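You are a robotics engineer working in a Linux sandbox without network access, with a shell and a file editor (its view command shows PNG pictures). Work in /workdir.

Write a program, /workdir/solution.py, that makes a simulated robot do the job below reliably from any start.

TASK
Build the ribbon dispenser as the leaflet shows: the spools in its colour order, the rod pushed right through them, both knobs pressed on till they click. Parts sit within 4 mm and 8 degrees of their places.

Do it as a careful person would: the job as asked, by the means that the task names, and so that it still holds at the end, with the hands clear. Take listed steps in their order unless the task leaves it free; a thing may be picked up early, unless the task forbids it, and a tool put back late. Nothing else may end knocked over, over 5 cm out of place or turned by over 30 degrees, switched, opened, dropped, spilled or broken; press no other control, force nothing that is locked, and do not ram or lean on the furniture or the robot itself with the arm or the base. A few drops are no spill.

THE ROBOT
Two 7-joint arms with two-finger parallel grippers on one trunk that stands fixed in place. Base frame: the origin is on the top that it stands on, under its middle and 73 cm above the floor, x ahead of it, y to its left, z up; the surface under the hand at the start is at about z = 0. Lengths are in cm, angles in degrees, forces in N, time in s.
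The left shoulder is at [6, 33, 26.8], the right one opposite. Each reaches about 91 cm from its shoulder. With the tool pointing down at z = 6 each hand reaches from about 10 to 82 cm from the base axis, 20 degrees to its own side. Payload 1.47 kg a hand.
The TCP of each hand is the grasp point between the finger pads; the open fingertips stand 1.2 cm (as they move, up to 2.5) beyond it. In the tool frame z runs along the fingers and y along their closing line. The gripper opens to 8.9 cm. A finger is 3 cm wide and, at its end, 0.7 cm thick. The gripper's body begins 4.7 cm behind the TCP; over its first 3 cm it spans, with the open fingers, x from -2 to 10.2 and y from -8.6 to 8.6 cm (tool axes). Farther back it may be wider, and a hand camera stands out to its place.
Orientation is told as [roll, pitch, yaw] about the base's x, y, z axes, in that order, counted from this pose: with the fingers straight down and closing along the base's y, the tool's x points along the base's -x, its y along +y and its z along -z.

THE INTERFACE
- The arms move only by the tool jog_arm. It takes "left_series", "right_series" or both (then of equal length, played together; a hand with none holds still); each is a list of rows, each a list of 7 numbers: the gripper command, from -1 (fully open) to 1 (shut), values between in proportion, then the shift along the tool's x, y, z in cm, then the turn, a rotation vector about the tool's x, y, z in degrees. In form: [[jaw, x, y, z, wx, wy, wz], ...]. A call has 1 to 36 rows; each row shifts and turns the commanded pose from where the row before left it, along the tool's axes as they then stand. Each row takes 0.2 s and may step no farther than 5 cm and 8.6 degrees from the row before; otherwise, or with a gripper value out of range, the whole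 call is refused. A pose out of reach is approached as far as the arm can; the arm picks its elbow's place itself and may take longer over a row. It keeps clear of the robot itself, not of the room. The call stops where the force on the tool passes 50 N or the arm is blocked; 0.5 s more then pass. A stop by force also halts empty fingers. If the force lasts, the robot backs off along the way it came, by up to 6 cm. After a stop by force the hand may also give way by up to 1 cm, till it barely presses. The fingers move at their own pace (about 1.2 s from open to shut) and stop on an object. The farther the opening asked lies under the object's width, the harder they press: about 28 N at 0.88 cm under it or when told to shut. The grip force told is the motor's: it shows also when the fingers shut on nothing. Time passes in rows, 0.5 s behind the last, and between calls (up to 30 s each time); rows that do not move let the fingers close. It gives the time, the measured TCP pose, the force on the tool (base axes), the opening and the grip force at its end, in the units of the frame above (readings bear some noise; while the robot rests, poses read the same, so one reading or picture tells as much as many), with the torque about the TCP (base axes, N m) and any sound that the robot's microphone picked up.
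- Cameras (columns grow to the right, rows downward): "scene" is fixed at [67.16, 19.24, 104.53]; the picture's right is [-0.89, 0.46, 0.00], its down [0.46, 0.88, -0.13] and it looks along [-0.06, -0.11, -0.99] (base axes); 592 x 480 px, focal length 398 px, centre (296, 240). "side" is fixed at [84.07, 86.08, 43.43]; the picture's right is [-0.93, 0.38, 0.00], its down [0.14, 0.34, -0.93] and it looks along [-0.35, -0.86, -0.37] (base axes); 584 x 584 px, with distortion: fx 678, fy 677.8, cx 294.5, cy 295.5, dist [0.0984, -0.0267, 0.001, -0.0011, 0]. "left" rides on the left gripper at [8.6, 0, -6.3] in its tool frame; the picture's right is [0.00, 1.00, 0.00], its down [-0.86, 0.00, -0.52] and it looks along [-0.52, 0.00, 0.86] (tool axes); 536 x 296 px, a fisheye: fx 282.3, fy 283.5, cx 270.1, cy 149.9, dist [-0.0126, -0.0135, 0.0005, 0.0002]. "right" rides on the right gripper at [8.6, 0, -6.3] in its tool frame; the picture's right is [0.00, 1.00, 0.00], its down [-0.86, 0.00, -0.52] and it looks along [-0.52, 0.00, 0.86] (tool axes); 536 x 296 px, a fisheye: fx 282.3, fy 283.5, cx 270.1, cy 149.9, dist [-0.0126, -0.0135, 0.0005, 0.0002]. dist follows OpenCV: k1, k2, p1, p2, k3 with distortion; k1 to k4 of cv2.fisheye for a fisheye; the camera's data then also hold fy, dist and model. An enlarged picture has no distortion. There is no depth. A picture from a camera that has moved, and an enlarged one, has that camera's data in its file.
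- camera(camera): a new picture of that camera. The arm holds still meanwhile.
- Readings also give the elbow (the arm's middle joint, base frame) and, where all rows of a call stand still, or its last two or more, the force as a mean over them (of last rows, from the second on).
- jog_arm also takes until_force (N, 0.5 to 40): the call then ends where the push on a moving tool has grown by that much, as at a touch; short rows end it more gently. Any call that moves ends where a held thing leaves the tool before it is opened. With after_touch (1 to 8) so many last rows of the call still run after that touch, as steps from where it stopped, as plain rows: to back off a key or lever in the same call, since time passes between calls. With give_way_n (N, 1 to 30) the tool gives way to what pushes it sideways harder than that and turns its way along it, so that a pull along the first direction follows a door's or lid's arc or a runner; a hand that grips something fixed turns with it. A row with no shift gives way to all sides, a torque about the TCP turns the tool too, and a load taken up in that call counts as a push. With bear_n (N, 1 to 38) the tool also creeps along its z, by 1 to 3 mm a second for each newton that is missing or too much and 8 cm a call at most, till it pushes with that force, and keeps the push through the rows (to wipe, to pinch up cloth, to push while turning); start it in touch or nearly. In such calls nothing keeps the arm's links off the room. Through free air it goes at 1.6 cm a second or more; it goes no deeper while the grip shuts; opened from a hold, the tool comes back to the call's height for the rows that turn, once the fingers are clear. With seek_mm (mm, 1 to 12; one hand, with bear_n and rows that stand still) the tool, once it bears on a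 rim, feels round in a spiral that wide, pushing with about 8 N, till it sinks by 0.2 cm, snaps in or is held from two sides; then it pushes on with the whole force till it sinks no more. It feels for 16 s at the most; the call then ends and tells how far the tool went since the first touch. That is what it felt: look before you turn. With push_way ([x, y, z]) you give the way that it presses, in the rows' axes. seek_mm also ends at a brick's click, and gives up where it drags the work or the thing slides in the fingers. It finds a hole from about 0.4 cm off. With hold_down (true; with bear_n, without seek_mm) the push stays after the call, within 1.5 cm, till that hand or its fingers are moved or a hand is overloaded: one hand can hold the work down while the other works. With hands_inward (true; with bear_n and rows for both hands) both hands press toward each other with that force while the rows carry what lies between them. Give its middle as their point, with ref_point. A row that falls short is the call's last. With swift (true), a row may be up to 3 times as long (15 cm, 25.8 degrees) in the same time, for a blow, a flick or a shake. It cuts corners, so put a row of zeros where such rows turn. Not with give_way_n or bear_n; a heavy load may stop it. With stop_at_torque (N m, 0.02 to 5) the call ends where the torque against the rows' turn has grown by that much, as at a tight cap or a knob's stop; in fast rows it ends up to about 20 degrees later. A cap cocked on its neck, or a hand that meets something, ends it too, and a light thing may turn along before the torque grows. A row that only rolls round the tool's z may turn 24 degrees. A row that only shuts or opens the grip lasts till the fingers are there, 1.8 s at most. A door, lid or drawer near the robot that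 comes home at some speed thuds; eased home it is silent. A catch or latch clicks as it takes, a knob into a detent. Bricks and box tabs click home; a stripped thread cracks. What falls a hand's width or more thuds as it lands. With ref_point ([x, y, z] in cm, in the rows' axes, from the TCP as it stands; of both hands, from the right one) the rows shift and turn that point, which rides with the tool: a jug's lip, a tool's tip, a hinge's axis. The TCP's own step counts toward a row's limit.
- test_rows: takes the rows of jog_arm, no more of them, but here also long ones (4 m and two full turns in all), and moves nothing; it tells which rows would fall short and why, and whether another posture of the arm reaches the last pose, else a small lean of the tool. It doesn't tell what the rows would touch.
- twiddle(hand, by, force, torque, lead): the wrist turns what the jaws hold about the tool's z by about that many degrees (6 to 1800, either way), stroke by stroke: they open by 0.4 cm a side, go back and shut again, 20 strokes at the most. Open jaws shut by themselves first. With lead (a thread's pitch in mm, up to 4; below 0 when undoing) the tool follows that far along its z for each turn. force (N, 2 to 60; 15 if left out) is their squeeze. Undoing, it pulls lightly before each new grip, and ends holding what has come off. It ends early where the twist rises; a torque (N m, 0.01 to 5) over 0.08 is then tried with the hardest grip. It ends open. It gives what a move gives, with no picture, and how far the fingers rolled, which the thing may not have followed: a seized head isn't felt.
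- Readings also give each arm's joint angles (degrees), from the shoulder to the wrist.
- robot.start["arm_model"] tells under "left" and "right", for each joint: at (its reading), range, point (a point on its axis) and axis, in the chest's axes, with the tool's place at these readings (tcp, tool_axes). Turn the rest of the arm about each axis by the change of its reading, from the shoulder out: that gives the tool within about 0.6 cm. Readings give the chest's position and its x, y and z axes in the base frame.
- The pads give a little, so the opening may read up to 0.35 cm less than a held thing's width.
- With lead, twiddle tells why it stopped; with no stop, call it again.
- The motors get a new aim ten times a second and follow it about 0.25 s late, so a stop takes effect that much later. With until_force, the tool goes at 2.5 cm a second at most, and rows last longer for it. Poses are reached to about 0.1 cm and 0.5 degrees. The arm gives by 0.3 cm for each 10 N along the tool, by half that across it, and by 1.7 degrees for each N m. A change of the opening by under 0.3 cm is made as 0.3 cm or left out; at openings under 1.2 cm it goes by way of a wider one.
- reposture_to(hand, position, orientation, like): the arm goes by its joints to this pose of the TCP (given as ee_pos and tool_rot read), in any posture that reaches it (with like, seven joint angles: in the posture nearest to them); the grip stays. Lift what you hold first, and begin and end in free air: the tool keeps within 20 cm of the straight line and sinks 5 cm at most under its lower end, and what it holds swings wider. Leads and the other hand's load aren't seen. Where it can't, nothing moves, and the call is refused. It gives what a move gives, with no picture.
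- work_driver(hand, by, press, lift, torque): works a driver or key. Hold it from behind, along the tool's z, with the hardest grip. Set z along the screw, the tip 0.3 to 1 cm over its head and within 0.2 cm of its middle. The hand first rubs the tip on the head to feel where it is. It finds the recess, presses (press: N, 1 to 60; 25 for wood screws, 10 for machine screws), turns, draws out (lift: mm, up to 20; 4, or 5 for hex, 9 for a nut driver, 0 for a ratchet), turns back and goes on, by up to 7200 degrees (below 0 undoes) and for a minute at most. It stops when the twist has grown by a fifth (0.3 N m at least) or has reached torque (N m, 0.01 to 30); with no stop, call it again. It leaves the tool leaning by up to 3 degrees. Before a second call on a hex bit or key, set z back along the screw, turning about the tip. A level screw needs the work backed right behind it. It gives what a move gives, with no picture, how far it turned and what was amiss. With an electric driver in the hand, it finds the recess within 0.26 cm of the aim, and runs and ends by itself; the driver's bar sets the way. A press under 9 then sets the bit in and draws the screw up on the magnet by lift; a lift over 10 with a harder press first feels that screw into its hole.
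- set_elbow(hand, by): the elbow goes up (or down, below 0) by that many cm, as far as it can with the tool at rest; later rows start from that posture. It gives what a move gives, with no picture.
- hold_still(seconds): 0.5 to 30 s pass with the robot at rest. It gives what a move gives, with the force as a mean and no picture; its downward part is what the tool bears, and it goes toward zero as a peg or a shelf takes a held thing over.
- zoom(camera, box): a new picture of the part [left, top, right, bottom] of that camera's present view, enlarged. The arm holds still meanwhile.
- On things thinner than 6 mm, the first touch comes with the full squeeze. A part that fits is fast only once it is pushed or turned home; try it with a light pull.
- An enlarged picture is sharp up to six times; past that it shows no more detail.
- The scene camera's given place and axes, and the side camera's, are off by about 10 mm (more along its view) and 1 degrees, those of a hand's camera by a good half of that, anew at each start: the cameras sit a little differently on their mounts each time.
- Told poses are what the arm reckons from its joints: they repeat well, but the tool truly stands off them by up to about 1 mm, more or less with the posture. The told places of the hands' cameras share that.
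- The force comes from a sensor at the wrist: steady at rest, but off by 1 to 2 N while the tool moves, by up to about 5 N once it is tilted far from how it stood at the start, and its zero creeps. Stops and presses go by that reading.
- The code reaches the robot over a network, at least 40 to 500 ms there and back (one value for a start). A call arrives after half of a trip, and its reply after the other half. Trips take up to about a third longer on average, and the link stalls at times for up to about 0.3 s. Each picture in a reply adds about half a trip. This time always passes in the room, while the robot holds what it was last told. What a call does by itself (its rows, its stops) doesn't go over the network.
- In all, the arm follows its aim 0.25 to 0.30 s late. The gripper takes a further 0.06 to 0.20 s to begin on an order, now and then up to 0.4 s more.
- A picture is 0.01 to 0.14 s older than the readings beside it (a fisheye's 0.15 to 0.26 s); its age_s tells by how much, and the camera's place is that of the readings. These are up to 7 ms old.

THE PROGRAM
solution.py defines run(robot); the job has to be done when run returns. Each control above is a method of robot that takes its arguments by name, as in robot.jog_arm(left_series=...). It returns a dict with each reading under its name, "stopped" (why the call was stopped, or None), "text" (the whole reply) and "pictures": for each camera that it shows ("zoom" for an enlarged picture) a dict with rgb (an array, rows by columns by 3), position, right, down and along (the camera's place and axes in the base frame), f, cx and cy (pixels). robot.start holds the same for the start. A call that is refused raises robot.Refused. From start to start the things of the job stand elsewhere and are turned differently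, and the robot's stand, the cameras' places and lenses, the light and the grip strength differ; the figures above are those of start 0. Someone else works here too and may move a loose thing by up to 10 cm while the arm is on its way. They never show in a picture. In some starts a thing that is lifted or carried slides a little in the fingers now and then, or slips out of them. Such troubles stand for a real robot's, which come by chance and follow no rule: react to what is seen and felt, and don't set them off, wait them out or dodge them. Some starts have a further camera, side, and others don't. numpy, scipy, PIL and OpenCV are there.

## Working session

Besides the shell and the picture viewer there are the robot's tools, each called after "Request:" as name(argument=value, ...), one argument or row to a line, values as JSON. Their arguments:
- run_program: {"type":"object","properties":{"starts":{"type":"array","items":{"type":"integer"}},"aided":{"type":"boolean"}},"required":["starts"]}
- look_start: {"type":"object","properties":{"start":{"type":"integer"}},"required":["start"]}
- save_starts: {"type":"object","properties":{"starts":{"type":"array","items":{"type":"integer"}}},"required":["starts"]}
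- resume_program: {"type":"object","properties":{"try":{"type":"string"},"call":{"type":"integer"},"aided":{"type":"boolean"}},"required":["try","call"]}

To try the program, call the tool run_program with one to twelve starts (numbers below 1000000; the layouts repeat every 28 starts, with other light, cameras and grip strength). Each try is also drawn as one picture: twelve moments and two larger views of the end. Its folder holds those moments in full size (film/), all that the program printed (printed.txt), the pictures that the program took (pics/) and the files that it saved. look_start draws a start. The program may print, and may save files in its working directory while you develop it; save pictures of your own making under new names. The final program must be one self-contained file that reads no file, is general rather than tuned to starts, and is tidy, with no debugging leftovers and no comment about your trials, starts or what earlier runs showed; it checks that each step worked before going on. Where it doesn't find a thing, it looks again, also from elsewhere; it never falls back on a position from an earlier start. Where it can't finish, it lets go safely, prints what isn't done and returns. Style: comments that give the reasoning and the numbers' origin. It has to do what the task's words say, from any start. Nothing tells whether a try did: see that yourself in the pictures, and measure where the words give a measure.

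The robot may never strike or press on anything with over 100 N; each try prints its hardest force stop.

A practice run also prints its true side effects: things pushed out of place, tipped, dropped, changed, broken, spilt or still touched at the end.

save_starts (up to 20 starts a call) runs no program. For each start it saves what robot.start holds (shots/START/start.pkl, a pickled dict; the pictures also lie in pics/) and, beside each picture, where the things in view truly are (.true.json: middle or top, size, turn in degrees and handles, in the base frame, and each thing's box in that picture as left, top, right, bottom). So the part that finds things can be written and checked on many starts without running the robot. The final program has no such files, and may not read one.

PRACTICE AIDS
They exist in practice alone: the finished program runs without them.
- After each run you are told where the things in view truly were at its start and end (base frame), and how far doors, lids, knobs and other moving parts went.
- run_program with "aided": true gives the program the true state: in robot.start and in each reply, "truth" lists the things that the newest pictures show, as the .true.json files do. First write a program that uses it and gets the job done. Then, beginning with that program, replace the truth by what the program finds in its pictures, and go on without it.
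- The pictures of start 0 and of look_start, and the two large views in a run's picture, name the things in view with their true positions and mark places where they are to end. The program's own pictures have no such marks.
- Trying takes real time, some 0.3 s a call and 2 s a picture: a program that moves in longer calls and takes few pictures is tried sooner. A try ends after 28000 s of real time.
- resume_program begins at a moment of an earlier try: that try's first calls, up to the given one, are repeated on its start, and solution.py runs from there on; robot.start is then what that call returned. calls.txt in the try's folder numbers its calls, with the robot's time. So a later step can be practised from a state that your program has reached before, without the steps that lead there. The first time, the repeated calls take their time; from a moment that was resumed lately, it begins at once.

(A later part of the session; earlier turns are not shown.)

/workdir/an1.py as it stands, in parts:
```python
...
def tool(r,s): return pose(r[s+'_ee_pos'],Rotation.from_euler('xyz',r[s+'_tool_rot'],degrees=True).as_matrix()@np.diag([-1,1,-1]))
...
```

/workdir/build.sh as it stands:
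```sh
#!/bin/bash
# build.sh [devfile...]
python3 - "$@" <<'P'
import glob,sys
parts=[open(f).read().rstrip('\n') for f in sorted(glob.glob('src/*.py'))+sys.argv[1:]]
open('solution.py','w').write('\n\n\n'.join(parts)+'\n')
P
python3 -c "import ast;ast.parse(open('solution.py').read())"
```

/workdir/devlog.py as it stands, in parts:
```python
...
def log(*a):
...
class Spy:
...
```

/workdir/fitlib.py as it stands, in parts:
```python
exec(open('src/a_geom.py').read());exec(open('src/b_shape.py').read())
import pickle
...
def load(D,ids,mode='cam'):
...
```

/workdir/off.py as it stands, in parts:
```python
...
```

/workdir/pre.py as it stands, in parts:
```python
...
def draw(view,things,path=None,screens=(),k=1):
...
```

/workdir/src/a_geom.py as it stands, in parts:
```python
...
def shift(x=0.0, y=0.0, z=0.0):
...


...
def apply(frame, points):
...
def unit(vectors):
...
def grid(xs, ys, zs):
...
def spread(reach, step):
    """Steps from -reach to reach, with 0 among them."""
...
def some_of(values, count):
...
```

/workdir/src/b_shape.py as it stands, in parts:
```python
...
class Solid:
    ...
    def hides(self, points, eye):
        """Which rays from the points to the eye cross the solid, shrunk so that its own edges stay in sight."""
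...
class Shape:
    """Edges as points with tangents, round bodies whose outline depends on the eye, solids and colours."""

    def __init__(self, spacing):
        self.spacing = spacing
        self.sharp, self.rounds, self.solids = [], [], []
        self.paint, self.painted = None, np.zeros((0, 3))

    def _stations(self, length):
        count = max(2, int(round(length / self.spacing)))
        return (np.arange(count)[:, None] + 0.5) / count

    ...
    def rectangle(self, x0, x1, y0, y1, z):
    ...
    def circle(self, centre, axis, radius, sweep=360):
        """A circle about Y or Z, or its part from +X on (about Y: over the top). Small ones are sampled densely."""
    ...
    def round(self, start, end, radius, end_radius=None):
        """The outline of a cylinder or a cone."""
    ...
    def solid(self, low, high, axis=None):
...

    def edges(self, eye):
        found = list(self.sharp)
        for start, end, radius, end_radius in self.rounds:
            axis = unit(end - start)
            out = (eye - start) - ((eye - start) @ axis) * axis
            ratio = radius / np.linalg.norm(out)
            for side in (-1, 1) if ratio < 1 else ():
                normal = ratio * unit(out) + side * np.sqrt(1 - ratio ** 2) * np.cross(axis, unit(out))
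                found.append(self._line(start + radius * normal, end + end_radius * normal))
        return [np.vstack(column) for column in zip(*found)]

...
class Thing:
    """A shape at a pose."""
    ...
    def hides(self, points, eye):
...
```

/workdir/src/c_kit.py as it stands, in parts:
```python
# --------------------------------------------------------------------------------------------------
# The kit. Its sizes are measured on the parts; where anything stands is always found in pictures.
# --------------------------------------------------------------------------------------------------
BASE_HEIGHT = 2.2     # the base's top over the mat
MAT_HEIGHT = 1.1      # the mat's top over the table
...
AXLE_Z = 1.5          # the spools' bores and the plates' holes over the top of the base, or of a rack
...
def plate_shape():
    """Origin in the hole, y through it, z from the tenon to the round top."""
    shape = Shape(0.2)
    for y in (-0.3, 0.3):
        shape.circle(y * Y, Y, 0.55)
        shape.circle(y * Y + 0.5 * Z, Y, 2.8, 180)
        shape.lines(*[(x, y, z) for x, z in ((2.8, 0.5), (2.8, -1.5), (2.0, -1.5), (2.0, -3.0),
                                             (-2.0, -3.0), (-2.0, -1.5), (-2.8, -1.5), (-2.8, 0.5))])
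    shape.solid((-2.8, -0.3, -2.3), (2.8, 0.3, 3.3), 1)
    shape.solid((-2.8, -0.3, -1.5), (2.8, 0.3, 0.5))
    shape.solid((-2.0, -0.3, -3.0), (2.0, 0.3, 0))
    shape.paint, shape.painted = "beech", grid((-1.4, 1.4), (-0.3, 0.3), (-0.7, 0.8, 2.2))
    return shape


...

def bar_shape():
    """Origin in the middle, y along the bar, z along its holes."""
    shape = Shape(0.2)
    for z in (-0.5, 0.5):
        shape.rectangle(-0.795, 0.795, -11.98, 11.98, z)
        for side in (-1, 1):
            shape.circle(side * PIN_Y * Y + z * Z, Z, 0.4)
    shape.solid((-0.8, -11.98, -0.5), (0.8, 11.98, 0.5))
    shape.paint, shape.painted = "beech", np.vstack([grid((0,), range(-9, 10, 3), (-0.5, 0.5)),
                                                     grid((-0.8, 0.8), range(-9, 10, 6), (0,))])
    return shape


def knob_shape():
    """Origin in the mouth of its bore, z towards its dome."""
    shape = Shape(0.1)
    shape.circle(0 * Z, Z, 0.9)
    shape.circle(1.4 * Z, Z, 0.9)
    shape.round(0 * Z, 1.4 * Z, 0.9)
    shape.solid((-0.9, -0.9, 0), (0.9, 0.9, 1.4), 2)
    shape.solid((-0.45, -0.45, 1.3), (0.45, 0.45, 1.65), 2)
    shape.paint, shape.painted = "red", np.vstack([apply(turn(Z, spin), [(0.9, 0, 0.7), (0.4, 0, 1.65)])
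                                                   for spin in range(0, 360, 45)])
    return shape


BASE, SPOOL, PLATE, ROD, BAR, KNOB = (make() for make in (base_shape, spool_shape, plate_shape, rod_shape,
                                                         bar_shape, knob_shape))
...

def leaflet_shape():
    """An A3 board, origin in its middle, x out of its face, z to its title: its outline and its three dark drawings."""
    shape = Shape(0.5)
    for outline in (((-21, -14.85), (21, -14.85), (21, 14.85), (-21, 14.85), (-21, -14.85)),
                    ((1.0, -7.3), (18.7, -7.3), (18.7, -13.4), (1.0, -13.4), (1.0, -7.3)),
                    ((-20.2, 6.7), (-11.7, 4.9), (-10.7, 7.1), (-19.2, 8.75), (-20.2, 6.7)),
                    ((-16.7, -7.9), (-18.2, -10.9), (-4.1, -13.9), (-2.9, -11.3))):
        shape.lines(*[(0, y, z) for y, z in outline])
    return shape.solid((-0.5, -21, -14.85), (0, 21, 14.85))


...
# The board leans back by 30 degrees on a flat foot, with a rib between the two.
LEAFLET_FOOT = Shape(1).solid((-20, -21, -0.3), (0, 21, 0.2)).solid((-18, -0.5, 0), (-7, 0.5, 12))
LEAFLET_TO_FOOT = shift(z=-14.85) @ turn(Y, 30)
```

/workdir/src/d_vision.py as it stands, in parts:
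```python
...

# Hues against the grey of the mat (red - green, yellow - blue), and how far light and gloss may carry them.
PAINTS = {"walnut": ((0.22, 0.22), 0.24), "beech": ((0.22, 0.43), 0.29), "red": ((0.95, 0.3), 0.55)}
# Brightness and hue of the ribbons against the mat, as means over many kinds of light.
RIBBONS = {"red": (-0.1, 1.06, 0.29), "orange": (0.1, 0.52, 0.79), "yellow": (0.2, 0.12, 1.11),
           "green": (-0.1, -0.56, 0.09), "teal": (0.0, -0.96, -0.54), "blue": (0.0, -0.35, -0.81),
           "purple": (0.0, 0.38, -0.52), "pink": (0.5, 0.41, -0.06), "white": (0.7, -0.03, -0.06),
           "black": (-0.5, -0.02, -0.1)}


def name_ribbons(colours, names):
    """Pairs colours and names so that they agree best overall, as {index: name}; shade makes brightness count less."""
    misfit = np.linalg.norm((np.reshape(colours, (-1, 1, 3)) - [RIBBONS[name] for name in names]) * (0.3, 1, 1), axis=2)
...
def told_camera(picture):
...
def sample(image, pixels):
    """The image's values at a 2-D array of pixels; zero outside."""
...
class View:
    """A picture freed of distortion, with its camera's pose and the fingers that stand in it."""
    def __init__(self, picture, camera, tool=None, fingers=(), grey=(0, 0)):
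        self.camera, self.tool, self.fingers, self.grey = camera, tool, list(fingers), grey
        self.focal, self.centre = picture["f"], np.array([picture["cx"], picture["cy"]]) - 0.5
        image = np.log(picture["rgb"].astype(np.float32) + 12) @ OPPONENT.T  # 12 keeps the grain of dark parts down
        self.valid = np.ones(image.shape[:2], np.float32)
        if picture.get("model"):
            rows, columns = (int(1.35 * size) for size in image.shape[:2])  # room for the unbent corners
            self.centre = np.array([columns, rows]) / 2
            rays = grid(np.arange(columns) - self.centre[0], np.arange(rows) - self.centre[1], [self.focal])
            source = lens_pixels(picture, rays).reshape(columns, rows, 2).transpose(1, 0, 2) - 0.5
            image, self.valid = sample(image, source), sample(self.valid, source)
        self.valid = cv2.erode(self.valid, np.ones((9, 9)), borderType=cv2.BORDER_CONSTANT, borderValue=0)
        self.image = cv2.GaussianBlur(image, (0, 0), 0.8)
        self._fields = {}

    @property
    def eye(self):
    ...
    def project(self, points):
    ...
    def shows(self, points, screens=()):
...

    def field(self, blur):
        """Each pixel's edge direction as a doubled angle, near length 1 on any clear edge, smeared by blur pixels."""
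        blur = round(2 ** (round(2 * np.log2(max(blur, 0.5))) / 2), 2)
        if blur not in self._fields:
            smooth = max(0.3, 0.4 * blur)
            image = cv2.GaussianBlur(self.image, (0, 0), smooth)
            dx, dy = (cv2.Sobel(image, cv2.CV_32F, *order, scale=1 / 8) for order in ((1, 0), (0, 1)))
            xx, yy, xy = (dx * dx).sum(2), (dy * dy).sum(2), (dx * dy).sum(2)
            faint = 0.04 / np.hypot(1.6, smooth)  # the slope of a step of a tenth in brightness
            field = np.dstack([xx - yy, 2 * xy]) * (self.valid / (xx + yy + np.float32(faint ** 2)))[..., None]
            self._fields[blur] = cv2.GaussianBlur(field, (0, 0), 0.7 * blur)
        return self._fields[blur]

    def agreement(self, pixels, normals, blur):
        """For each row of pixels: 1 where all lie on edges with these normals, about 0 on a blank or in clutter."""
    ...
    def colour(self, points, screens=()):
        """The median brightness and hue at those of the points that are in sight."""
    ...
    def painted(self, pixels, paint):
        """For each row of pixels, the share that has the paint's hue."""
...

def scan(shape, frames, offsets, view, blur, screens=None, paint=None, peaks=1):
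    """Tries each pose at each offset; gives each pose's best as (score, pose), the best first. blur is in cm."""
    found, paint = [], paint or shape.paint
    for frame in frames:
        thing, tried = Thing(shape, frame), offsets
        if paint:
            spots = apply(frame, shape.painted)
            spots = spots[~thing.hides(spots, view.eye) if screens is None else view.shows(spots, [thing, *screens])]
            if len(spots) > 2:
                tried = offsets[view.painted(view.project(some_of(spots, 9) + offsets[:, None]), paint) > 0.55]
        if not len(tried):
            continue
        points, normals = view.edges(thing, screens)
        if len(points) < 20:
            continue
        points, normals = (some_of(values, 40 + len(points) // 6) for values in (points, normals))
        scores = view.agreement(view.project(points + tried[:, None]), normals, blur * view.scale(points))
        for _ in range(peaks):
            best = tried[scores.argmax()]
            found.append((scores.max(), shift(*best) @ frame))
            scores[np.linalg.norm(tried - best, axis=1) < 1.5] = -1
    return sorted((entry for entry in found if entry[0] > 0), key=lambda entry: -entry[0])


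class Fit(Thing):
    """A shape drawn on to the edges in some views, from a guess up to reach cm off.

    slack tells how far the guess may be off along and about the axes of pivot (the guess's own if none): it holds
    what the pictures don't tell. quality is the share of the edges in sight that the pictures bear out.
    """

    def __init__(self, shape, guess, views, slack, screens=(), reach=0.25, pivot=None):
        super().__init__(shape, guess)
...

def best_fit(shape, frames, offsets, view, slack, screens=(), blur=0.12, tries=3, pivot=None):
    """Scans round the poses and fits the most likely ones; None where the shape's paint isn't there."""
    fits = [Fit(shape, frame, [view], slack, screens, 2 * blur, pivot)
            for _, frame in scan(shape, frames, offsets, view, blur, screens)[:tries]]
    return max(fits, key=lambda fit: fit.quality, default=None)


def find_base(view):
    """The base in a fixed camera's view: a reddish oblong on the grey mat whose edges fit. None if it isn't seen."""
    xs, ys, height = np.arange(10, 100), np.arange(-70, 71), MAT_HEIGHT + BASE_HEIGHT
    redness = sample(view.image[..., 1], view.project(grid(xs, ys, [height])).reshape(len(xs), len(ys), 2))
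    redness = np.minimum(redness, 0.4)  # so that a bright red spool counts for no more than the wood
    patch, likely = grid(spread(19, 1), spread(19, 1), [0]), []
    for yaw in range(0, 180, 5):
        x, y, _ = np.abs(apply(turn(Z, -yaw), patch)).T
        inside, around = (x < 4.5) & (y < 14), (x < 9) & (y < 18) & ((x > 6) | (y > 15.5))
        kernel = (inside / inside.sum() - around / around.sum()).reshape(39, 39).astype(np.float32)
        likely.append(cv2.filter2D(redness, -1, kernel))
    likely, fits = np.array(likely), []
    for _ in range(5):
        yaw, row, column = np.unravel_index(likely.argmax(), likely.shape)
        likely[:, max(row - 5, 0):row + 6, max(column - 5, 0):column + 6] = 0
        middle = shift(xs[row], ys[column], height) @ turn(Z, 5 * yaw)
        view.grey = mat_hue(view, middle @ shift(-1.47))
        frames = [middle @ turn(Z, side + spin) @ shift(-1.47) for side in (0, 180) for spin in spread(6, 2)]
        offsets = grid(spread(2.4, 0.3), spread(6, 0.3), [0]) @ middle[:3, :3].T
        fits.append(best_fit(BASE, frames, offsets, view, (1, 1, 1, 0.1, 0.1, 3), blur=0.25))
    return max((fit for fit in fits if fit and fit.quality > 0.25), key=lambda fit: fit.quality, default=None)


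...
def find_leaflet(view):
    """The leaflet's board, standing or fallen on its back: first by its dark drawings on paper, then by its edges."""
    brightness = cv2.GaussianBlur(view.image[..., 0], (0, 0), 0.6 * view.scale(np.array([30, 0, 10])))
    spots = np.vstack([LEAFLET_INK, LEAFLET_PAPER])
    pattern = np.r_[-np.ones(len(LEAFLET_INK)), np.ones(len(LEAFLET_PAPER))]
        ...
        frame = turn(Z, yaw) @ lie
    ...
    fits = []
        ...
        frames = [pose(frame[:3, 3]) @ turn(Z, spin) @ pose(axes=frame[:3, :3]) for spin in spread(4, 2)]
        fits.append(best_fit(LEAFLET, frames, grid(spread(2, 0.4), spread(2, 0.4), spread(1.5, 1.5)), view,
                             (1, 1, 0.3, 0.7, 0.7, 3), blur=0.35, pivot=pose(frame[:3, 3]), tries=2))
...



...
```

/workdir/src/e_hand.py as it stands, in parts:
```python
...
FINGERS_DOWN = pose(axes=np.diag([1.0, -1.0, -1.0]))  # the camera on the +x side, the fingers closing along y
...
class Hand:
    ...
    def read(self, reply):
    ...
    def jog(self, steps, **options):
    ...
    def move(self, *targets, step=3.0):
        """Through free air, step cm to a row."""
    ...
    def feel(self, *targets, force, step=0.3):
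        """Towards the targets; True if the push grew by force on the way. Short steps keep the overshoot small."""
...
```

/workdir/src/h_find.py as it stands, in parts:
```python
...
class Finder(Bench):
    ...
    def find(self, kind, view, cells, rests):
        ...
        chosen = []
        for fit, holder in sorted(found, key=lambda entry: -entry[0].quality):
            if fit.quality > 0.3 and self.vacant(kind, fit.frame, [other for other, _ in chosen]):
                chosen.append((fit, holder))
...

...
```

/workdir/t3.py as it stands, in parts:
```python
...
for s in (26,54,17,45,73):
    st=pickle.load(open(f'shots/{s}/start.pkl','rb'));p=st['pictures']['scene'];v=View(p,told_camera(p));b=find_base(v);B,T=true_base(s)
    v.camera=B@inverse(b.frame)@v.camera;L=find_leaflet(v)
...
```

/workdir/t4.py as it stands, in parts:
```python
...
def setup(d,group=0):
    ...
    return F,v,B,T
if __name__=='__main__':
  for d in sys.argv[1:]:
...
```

```bash
cd /workdir && cat > mkres.py <<'E'
# writes dev_model.py: arm model for resumed runs
import pickle,sys
s=pickle.load(open('shots/%d/start.pkl'%(int(sys.argv[1])%28),'rb'))
open('dev_model.py','w').write('ARM_MODEL = %r\n'%s['arm_model'])
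E
python3 mkres.py 5; cat > dev_x.py <<'E'
def run(robot):
    robot = Spy(robot); robot.start = dict(robot.start, arm_model=ARM_MODEL)
    h = Hand(robot, 'left'); h.opening = 0.8
    home = shift(46.28, 18.46, 8.7) @ FINGERS_DOWN
    P = lambda: h.tool[:3, 3] - home[:3, 3]
    for i in range(6):
        h.move(shift(z=1.5) @ home, step=.3); a = P(); h.move(home, step=.15); log('free', a, P(), h.aim[:3, 3] - home[:3, 3])
    for d in (.03, .03, .03, .03, -.03, -.03, -.03, -.03, .06, -.06, .06, -.06):
        h.jog([[d, d, 0, 0, 0, 0]]); log('small', d, P())
    for ax in (X, Y):
        for d in spread(.3, .06):
            t = shift(*ax * d) @ home
            h.move(t, step=.3); a = P()
            h.feel(shift(z=-1.4) @ t, force=3, step=.1); log('tap', ax * d, a, P(), h.force)
            h.move(t, step=.3)
    for off in ((0, 0), (.15, 0), (-.15, 0), (0, .15), (0, -.15)):
        t = shift(*off) @ home
        h.move(t, step=.3); h.feel(shift(z=-1.4) @ t, force=3, step=.1); a = P()
        h.jog(np.zeros((5, 6)), bear_n=8, seek_mm=2); log('seek', off, a, P(), h.force)
        h.feel(t, force=10, step=.1); log(' up', P(), h.force)
        robot.zoom(camera='left', box=[200, 130, 340, 270])
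E
./build.sh devlog.py dev_model.py dev_x.py
```

```text
(no output)
```

Request:
resume_program(
  try="014_start5",
  call=381,
  aided=true,
)

```text
start 5: the program ran to its end; ended at 990 s after 116 calls; force stops 0; side effects: rb knob1 is still touched; picture: runs/016_start5/film.png
truly, at the start (base frame, cm): dispenser end plate middle [44.0, -22.0, 4.7], turned 90.0 degrees; dispenser end plate middle [44.0, -16.0, 4.7], turned 90.0 degrees; red ribbon spool middle [57.2, -14.8, 4.0], turned 90.0 degrees; orange ribbon spool middle [57.3, 35.0, 4.0], turned 90.0 degrees; yellow ribbon spool middle [57.2, -23.2, 4.0], turned 90.0 degrees; green ribbon spool middle [57.3, 26.6, 4.0], turned 90.0 degrees; teal ribbon spool middle [57.3, -10.6, 4.0], turned 90.0 degrees; blue ribbon spool middle [57.3, 43.4, 4.0], turned 90.0 degrees; purple ribbon spool middle [57.2, -27.4, 4.0], turned 90.0 degrees; pink ribbon spool middle [57.3, 39.2, 4.0], turned 90.0 degrees; white ribbon spool middle [57.2, -19.0, 4.0], turned 90.0 degrees; black ribbon spool middle [57.3, 30.8, 4.0], turned 90.0 degrees; dispenser rod middle [53.9, 7.9, 3.1], turned 90.0 degrees; ribbon guide bar middle [60.0, 8.0, 1.6], turned 90.0 degrees; push-on knob middle [48.0, 30.0, 2.0], turned 90.0 degrees; push-on knob middle [48.0, 37.0, 2.0], turned 90.0 degrees
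truly, at the end (base frame, cm): dispenser end plate middle [41.2, -4.7, 4.9], turned 90.0 degrees; dispenser end plate middle [41.1, 20.9, 4.9], turned 90.0 degrees; red ribbon spool middle [41.1, -2.5, 4.8], turned 90.0 degrees; orange ribbon spool middle [41.2, -0.1, 4.8], turned 90.0 degrees; yellow ribbon spool middle [41.1, 2.2, 4.8], turned 90.0 degrees; green ribbon spool middle [41.0, 4.6, 4.8], turned 90.0 degrees; teal ribbon spool middle [41.1, 6.9, 4.8], turned 90.0 degrees; blue ribbon spool middle [41.1, 9.3, 4.8], turned 90.0 degrees; purple ribbon spool middle [41.2, 11.6, 4.8], turned 90.0 degrees; pink ribbon spool middle [41.0, 14.0, 4.8], turned 90.0 degrees; white ribbon spool middle [41.2, 16.3, 4.8], turned 90.0 degrees; black ribbon spool middle [41.0, 18.7, 4.8], turned 90.0 degrees; dispenser rod middle [41.2, 8.4, 4.6], turned 90.0 degrees; ribbon guide bar middle [46.3, 8.1, 4.1], turned 90.0 degrees; push-on knob middle [46.4, -2.4, 5.5], turned 62.0 degrees; push-on knob middle [46.4, 18.6, 6.6], turned 64.0 degrees
```

```bash
cd /workdir; cut -c1-260 runs/016_start5/log.txt
```

```text
free [0.04 0.03 1.48] [ 0.01  0.   -0.02] [ 0.   -0.   -0.01]
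free [ 0.04 -0.01  1.46] [ 0.05 -0.02 -0.07] [ 0.02 -0.01 -0.02]
free [0.04 0.   1.45] [ 0.    0.02 -0.07] [ 0.    0.01 -0.02]
free [ 0.02 -0.03  1.53] [ 0.05  0.   -0.1 ] [ 0.02  0.   -0.03]
free [0.   0.   1.43] [ 0.07  0.01 -0.04] [ 0.02  0.   -0.01]
free [0.02 0.01 1.48] [ 0.01  0.01 -0.08] [ 0.    0.   -0.03]
small 0.03 [ 0.02  0.   -0.05]
small 0.03 [ 0.09 -0.07 -0.06]
small 0.03 [ 0.08 -0.06 -0.06]
small 0.03 [ 0.23 -0.14 -0.04]
small -0.03 [ 0.2  -0.13 -0.07]
small -0.03 [ 0.07 -0.08 -0.06]
small -0.03 [ 0.07 -0.08 -0.06]
small -0.03 [ 0.03  0.03 -0.09]
small 0.06 [ 0.06 -0.07  0.02]
small -0.06 [ 0.02  0.01 -0.01]
small 0.06 [ 0.06 -0.06  0.  ]
small -0.06 [0.   0.01 0.01]
tap [-0.3 -0.  -0. ] [-0.24  0.01 -0.01] [-0.16  0.01 -0.59] [ 0.6  1.4 -0.2]
tap [-0.24 -0.   -0.  ] [-0.37  0.    0.02] [-0.35  0.02 -0.47] [-0.5  1.   0.1]
tap [-0.18 -0.   -0.  ] [-0.14  0.01  0.01] [-0.13  0.   -1.24] [-0.2  0.8 -0.1]
tap [-0.12 -0.   -0.  ] [-0.16  0.02 -0.02] [-0.09  0.   -1.24] [-0.3  1.   0.3]
tap [-0.06 -0.   -0.  ] [-0.09 -0.02 -0.03] [-0.09 -0.01 -1.23] [-0.3  1.   0. ]
tap [0. 0. 0.] [-0.01  0.03 -0.05] [-0.03 -0.01 -0.58] [-0.8  0.9 -0.5]
tap [0.06 0.   0.  ] [ 0.07  0.05 -0.02] [ 0.14 -0.04 -0.47] [-0.3  0.8 -0.1]
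tap [0.12 0.   0.  ] [ 0.1   0.05 -0.03] [ 0.11 -0.03 -0.47] [-0.3  0.9 -0.3]
tap [0.18 0.   0.  ] [0.2  0.05 0.02] [ 0.19  0.05 -0.49] [-0.3  0.9  0.3]
tap [0.24 0.   0.  ] [ 0.24 -0.05  0.  ] [ 0.23 -0.06 -0.48] [-0.2  1.1  0.3]
tap [0.3 0.  0. ] [0.29 0.05 0.  ] [ 0.33  0.   -0.5 ] [0.  1.4 0. ]
tap [-0.  -0.3 -0. ] [ 0.01 -0.29  0.01] [ 0.   -0.31 -0.5 ] [-0.3  0.9  0.4]
tap [-0.   -0.24 -0.  ] [-0.04 -0.23 -0.07] [-0.02 -0.22 -0.49] [-0.7  1.  -0.1]
tap [-0.   -0.18 -0.  ] [-0.01 -0.24 -0.06] [ 0.03 -0.26 -0.5 ] [-0.5  1.1  0.4]
tap [-0.   -0.12 -0.  ] [-0.05 -0.11 -0.02] [-0.06 -0.01 -0.64] [ 0.2  1.1 -0.3]
tap [-0.   -0.06 -0.  ] [ 0.02 -0.06  0.  ] [ 0.08 -0.08 -0.48] [ 0.   1.2 -0.3]
tap [0. 0. 0.] [-0.06 -0.04 -0.02] [-0.06  0.01 -1.26] [0.1 0.9 0.2]
tap [0.   0.06 0.  ] [ 0.03  0.11 -0.01] [-0.04  0.01 -1.23] [-0.6  1.   0.3]
tap [0.   0.12 0.  ] [ 0.03  0.11 -0.01] [ 0.01  0.07 -0.64] [-0.2  0.3 -0.1]
tap [0.   0.18 0.  ] [0.01 0.25 0.  ] [ 0.06  0.25 -0.5 ] [-0.5  1.  -0.1]
tap [0.   0.24 0.  ] [-0.03  0.21  0.06] [-0.02  0.22 -0.51] [-0.3  1.   0.1]
tap [0.  0.3 0. ] [0.01 0.4  0.08] [ 0.04  0.31 -0.5 ] [-0.5  0.7 -0.1]
   #94 jog_arm the left tool went since the first touch: [0.04, 0.0, 0.0]
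seek (0, 0) [ 0.    0.02 -1.24] [ 0.07  0.   -1.27] [-7.3 -3.1  9.5]
 up [ 0.05  0.02 -1.25] [-1.1  0.7  0.8]
   #99 jog_arm the left tool went since the first touch: [0.0, 0.02, -0.01]
seek (0.15, 0) [ 0.12  0.01 -0.59] [ 0.12  0.01 -1.3 ] [-6.1 -1.1 10.1]
 up [ 0.05  0.27 -0.51] [-0.1  0.5 -0.9]
   #104 jog_arm the left tool went since the first touch: [-0.12, 0.14, -0.78] / stopped in row 5 (left hand): it sank and bears again, or is held from two sides; the commanded pose is now the measured one
seek (-0.15, 0) [-0.1  -0.06 -0.5 ] [-0.13  0.05 -1.28] [-0.8  0.8  0.6]
 up [-0.12  0.11  0.  ] [-0.5  0.6 -0.7]
   #109 jog_arm the left tool went since the first touch: [0.01, 0.03, -0.01]
seek (0, 0.15) [-0.01  0.17 -0.55] [ 0.02  0.16 -1.31] [-4.2 -1.7  9.4]
 up [-0.04  0.23 -0.54] [ 0.  -1.7  0.2]
   #114 jog_arm the left tool went since the first touch: [0.02, 0.01, -0.01]
seek (0, -0.15) [-0.03  0.03 -0.73] [ 0.03  0.01 -1.34] [-5.7 -2.1  9. ]
 up [ 0.04  0.15 -0.33] [-0.3  0.3 -0.6]
```

```bash
cd /workdir
cat > t7.py <<'E'
exec(open('off.py').read())
ims=[]
xs,ys=np.arange(-14,26,.2),np.arange(30,62,.2)
for s in range(28):
    p=pickle.load(open(f'shots/{s}/start.pkl','rb'))['pictures']['scene'];v=View(p,told_camera(p));B=find_base(v).frame
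    im=sample(p['rgb'],v.project(apply(B,grid(xs,ys,[-1.5]))).reshape(len(xs),len(ys),2))[...,::-1].copy()
    cv2.rectangle(im,(int(12.5*5),int(12*5)),(int(16*5),int(16*5)),(0,255,0));cv2.putText(im,str(s),(2,14),0,.5,(0,255,255));ims.append(im)
top=np.vstack([np.hstack(ims[i:i+10]+[ims[0]*0]*(10-len(ims[i:i+10]))) for i in (0,10,20)])
exec(open('t4.py').read().split("if __name__")[0])
F,v,B,T=setup('runs/015_start12')
S=Shape(.3);S.rectangle(-7.5,21.5,-40,40,-2.2)
for y in (-27,27):S.rectangle(16.25-2.9,16.25+2.9,y-10.5,y+10.5,-.8)
S.rectangle(3-2.95,3+2.95,-33,-21,-.2)
for y in(-9,9):
    for s in(-1,1):S.rectangle(12.9+s*.45,12.9+s*1.3,y-.6,y+.6,.1)
S.solid((0,0,-9),(1,1,-8))
im=draw(v,[Thing(S,B)])
px=v.project(apply(B,grid((-6,24),(-42,42),[0])));a=px.min(0).astype(int).clip(0);b=px.max(0).astype(int)
im=im[a[1]:b[1],a[0]:b[0]]
cv2.imwrite('v/a.png',np.vstack([top,np.pad(im,((0,0),(0,1600-im.shape[1]),(0,0)))]))
E
python3 t7.py
```

```text
(no output)
```

View /workdir/v/a.png

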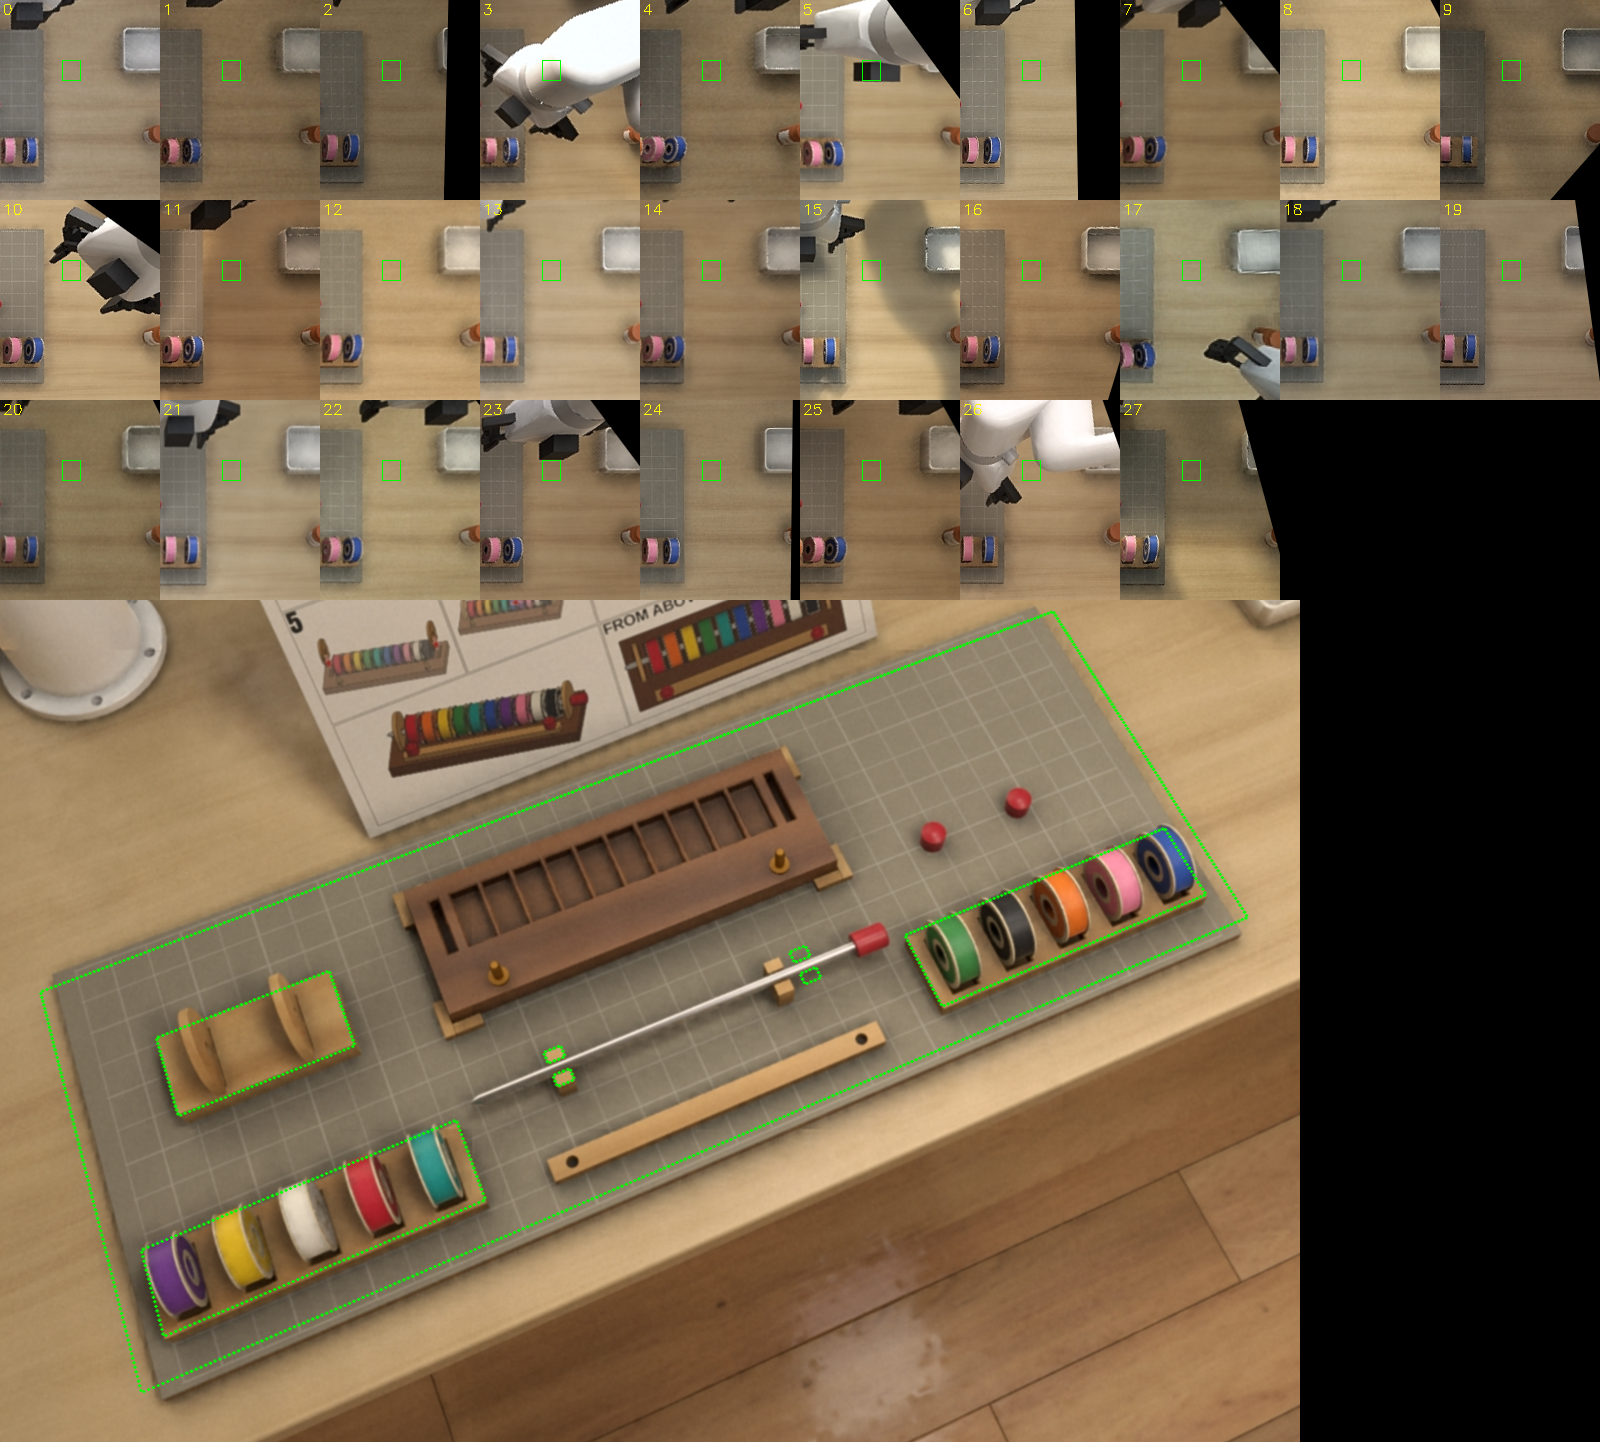

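```bash
cd /workdir && cp -r src src_old && python3 - <<'E'
import re
def sub(f,a,b):
    s=open(f).read(); assert s.count(a)==1,(f,a,s.count(a)); open(f,'w').write(s.replace(a,b))
f='src/b_shape.py'
sub(f,'''    def __init__(self, spacing):
        self.spacing = spacing
''','''    def __init__(self, spacing=0.4, most=100):
        self.spacing, self.most = spacing, most  # of the points on an edge
''')
sub(f,"count = max(2, int(round(length / self.spacing)))","count = np.clip(round(length / self.spacing), 2, self.most)")
sub(f,'''    def edges(self, eye):
        found = list(self.sharp)
        for start, end, radius, end_radius in self.rounds:
            axis = unit(end - start)
            out = (eye - start) - ((eye - start) @ axis) * axis
            ratio = radius / np.linalg.norm(out)
            for side in (-1, 1) if ratio < 1 else ():
''','''    def block(self, low, high):
        """A solid with the outline of its top."""
        self.rectangle(low[0], high[0], low[1], high[1], high[2])
        return self.solid(low, high)

    def include(self, other, offset):
        self.sharp += [(points + offset, tangents) for points, tangents in other.sharp]
        self.rounds += [(start + offset, end + offset, *radii) for start, end, *radii in other.rounds]
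        for solid in other.solids:
            self.solid(solid.centre - solid.half + offset, solid.centre + solid.half + offset, solid.axis)

    def edges(self, eye):
        found = list(self.sharp)
        for start, end, radius, end_radius in self.rounds:
            axis, length = unit(end - start), np.linalg.norm(end - start)
            along = (eye - start) @ axis
            out = eye - start - along * axis
            ratio = (radius + (end_radius - radius) * along / length) / np.linalg.norm(out)
            for side in (-1, 1) if abs(ratio) < 1 else ():
''')
f='src/c_kit.py'
sub(f,'''    shape = Shape(0.2)
    shape.circle(0.03 * Y, Y, 0.86)''','''    shape = Shape(0.15, most=40)
    shape.circle(0.03 * Y, Y, 0.86)''')
sub(f,'''def bar_shape():
    """Origin in the middle, y along the bar, z along its holes."""
    shape = Shape(0.2)''','''def rod_tip_shape():
    """The rod's last 3 cm, origin at the tip. The shaft mirrors the room in stripes, so the cone counts more."""
    shape = Shape(0.03, most=20)
    shape.circle(0 * Y, Y, 0.13)
    shape.round(0 * Y, 0.6 * Y, 0.13, 0.37)
    shape.round(0.6 * Y, 3 * Y, 0.37)
    return shape.solid((-0.14, 0.03, -0.14), (0.14, 3, 0.14), 1)


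def bar_shape():
    """Origin in the middle, y along the bar, z along its holes."""
    shape = Shape(0.15, most=30)''')
sub(f,'''    shape.circle(0 * Z, Z, 0.9)
    shape.circle(1.4 * Z, Z, 0.9)
    shape.round(0 * Z, 1.4 * Z, 0.9)
''','''    for z, radius in ((0, 0.38), (0, 0.9), (1.4, 0.9)):
        shape.circle(z * Z, Z, radius)
    shape.round(0 * Z, 1.4 * Z, 0.9)
    shape.round(1.4 * Z, 1.66 * Z, 0.9, 0.35)
''')
s=open(f).read()
a=s.index('BASE, SPOOL, PLATE, ROD, BAR, KNOB =');b=s.index('def leaflet_shape')
s=s[:a]+'''BASE, SPOOL, PLATE, ROD, ROD_TIP, BAR, KNOB = (make() for make in (
    base_shape, spool_shape, plate_shape, rod_shape, rod_tip_shape, bar_shape, knob_shape))

# In the base's axes, as its cleats are fixed to the mat.
MAT = Shape().block((-8.0, -38.7, -BASE_HEIGHT - MAT_HEIGHT), (22.5, 38.7, -BASE_HEIGHT))
TABLE = Shape().block((-200, -200, -20), (200, 200, -BASE_HEIGHT - MAT_HEIGHT))


class Holder:
    """Blocks of beech on the mat that hold parts ready in their slots. It is looked for as a whole, with the parts."""

    def __init__(self, blocks, part, slots, bare):
        self.shape, self.filled, self.slots = Shape(0.15), Shape(), slots
        for low, high in blocks:
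            self.shape.block(low, high)
        for shape, offset in [(self.shape, 0 * Z), *[(part, slot) for slot in slots]]:
            self.filled.include(shape, offset)
        self.filled.paint, self.filled.painted = "beech", bare


RACK = Holder([((-2.9, -10.5, 0), (2.9, 10.5, 1.4))], SPOOL, grid([0], spread(8.4, 4.2), [1.4 + AXLE_Z]),
              grid((-2.4, 2.4), (-10.1, -6.3, -2.1, 2.1, 6.3, 10.1), [1.4]))
PLATE_STAND = Holder([((-2.95, -6, 0), (2.95, 6, 2))], PLATE, grid([0], (-3, 3), [2 + AXLE_Z]),
                     grid((-2.2, 2.2), (-5.3, -1.5, 1.5, 5.3), [2]))
ROD_RESTS = Holder([((x, y - 0.6, 0), (x + 0.85, y + 0.6, 2.3)) for x in (-1.3, 0.45) for y in (-7.85, 7.85)], ROD,
                   grid([0], [13.9], [2]), grid((-0.9, 0.9), (-7.85, 7.85), [2.3]))


'''+s[b:]
s=s.replace("LEAFLET_FOOT = Shape(1).solid((-20, -21, -0.3), (0, 21, 0.2))","LEAFLET_FOOT = Shape().block((-20, -21, -0.3), (0, 21, 0.2))")
open(f,'w').write(s)

f='src/d_vision.py'
sub(f,'''        self._fields = {}

    @property''','''        self.heeded, self._fields = self.valid, {}

    @property''')
sub(f,"* (self.valid / (xx + yy","* (self.heeded / (xx + yy")
sub(f,'''    def field(self, blur):''','''    def discount(self, things):
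        """From now on, the edges that these known things account for speak for nothing else."""
        self.heeded, self._fields = self.valid.copy(), {}
        for thing in things:
            for point, normal in zip(*self.edges(thing, things)):
                pixel, scale = self.project(point), self.scale(point)
                ends = np.round([pixel + side * scale * normal[::-1] * (1, -1) for side in (-0.4, 0.4)]).astype(int)
                cv2.line(self.heeded, *ends.tolist(), 0, int(0.35 * scale + 1))

    def field(self, blur):''')
s=open(f).read()
a=s.index('def scan(');b=s.index('class Fit')
s=s[:a]+'''def scan(shape, frames, offsets, views, blur, screens=None, paint=None, peaks=1):
    """Tries each pose at each offset; gives each pose's best as (score, pose), the best first. blur is in cm.

    With a paint, only places that have it in the first view count. Without screens, nothing counts as out of sight.
    """
    found, first = [], views[0]
    for frame in frames:
        thing, tried = Thing(shape, frame), offsets
        if paint:
            spots = apply(frame, shape.painted)
            spots = spots[~thing.hides(spots, first.eye) if screens is None else first.shows(spots, [thing, *screens])]
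            if len(spots) > 2:
                tried = offsets[first.painted(first.project(some_of(spots, 9) + offsets[:, None]), paint) > 0.55]
        if not len(tried):
            continue
        scores = np.zeros(len(tried))
        for view in views:
            points, normals = (some_of(values, 40 + len(values) // 6) for values in view.edges(thing, screens))
            if len(points) >= 20:
                pixels = view.project(points + tried[:, None])
                scores += view.agreement(pixels, normals, blur * view.scale(points)) / len(views)
        for _ in range(peaks):
            best = tried[scores.argmax()]
            found.append((scores.max(), shift(*best) @ frame))
            scores[np.linalg.norm(tried - best, axis=1) < 1.5] = -1
    return sorted((entry for entry in found if entry[0] > 0), key=lambda entry: -entry[0])


'''+s[b:]
a=s.index('def best_fit(');b=s.index('def find_base')
s=s[:a]+'''def best_fit(shape, frames, offsets, views, slack, screens=(), blur=0.12, tries=3, pivot=None, paint=None):
    """Scans round the poses and fits the most likely ones; of quality 0 where there is none."""
    fits = [Fit(shape, frame, views, slack, screens, 2 * blur, pivot)
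            for _, frame in scan(shape, frames, offsets, views, blur, screens, paint)[:tries]]
    return max(fits, key=lambda fit: fit.quality, default=Fit(shape, frames[0], [], slack))


'''+s[b:]
s=s.replace("fits.append(best_fit(BASE, frames, offsets, view, (1, 1, 1, 0.1, 0.1, 3), blur=0.25))","fits.append(best_fit(BASE, frames, offsets, [view], (1, 1, 1, 0.1, 0.1, 3), blur=0.25, paint=BASE.paint))")
s=s.replace("spread(1.5, 1.5)), view,","spread(1.5, 1.5)), [view],").replace("if fit and fit.quality","if fit.quality").replace("default=None)\n\n\n\n","default=None)\n\n\n")
s=s.replace('''PAINTS = {"walnut": ((0.22, 0.22), 0.24), "beech": ((0.22, 0.43), 0.29), "red": ((0.95, 0.3), 0.55)}
''','')
s=s.replace('''# Hues against the grey of the mat (red - green, yellow - blue), and how far light and gloss may carry them.
''','')
s=s.replace('''# Brightness and hue of the ribbons against the mat, as''','''# Brightness and hue (red - green, yellow - blue) of the ribbons against the grey mat, as''')
s=s.replace('''"black": (-0.5, -0.02, -0.1)}
''','''"black": (-0.5, -0.02, -0.1)}
# Hues, and how far light and gloss may carry them.
PAINTS = {**{name: (colour[1:], 0.45) for name, colour in RIBBONS.items()},
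          "walnut": ((0.22, 0.22), 0.24), "beech": ((0.26, 0.5), 0.37), "red": ((0.95, 0.3), 0.55)}
''')
open(f,'w').write(s)
E
cat t2.py | cut -c1-220; python3 - <<'E'
import pickle,numpy as np
m=pickle.load(open('/workdir/shots/3/start.pkl','rb'))['arm_model']['right'];print(m['range'])
P=np.array(m['point']);A=np.array(m['axis'])
print(np.linalg.norm(P[3]-P[1]),np.linalg.norm(P[5]-P[3]),(P[3]-P[1])@A[2],(np.array(m['tcp'])-P[5])@A[6],(P[5]-P[3])@A[4])
E
```

```text
exec(open('off.py').read())
cols={};ims=[]
for d in sorted(glob.glob('runs/014*'))+['runs/011_start2','runs/011_start4']:
    s=int(d.split('start')[1]); whole,z=scene_of(d); B,T=true_base(s)
    v0=View(whole,told_camera(whole)); b0=find_base(v0)
    v=View(mosaic(whole,z,3),told_camera(whole),grey=v0.grey); v.grey=mat_hue(v,b0.frame)
    ray=unit(b0.point-v.eye)
    fit=best_fit(BASE,[shift(*ray*k)@b0.frame@turn(Z,a) for k in spread(4,1) for a in spread(1,.5)],grid(spread(.6,.1),spread(.6,.1),[0]),v,(1,1,2,1,1,1),blur=.1)
    v.camera=B@inverse(fit.frame)@v.camera; v0.camera=v.camera
    L=find_leaflet(v0); L2=Fit(LEAFLET,L.frame,[v],(1,1,1,.5,.5,2),reach=.4,pivot=pose(L.point))
    print(s,round(fit.quality,2),difference(B,fit.frame),'L',round(L2.quality,2),L2.point,round(heading(L2.frame[:3,0]),1),round(angle_between(L2.frame[:3,2],Z),1),'corner',apply(L2.frame,(0,21,14.85)))
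    mat=v.colour(apply(B,grid((-5.5,8,9,10),range(-10,11),[-2.2])),[Thing(BASE,B)])
    for t in T:
        f=pose(t['centre'])@turn(Z,t['yaw']-90);n=t['name']
        sh,n=(SPOOL,n.split()[0]) if 'spool' in n else (PLATE,'plate') if 'plate' in n else (BAR,'bar') if 'bar' in n else (KNOB,'knob') if 'knob' in n else (ROD,'rod')
        if sh is KNOB:f=f@shift(z=-.9)
        if sh is ROD:f=f@shift(y=12.75)
        P=sh.painted if sh is not SPOOL else sh.painted[abs(sh.painted[:,1])<.5]
        P=apply(f,P); P=P[P[:,2]>4.5] if sh is SPOOL else P
        c=v.colour(P,[Thing(sh,f)])
        if c is not None: cols.setdefault(n,[]).append(c-mat)
    cols.setdefault('base',[]).append(v.colour(apply(B,BASE.painted))-mat)
    paper=v.colour(apply(L2.frame,LEAFLET_PAPER))
    for n,p in zip(COLOUR_ORDER,LEAFLET_SPOOLS): cols.setdefault('L'+n,[]).append(v.colour(apply(L2.frame,p+grid([0],(-.15,0,.15),(-.8,-.4,0,.4,.8))))-paper)
    if s in(3,10): 
        im=draw(v,[L2,Thing(BASE,B)]);c=v.project(L2.point).astype(int);ims.append(cv2.getRectSubPix(im,(760,700),tuple(map(float,c))))
for n,c in cols.items(): c=np.array(c);print(n,c.mean(0),c.min(0),c.max(0))
cv2.imwrite('v/m.png',np.hstack(ims))
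[[-175.0, 175.0], [-116.0, 118.0], [-175.0, 175.0], [-3.0, 181.0], [-175.0, 175.0], [-95.0, 178.0], [-175.0, 175.0]]
29.773211113348186 35.11648473295697 29.306387 24.679333 34.251008999999996
```

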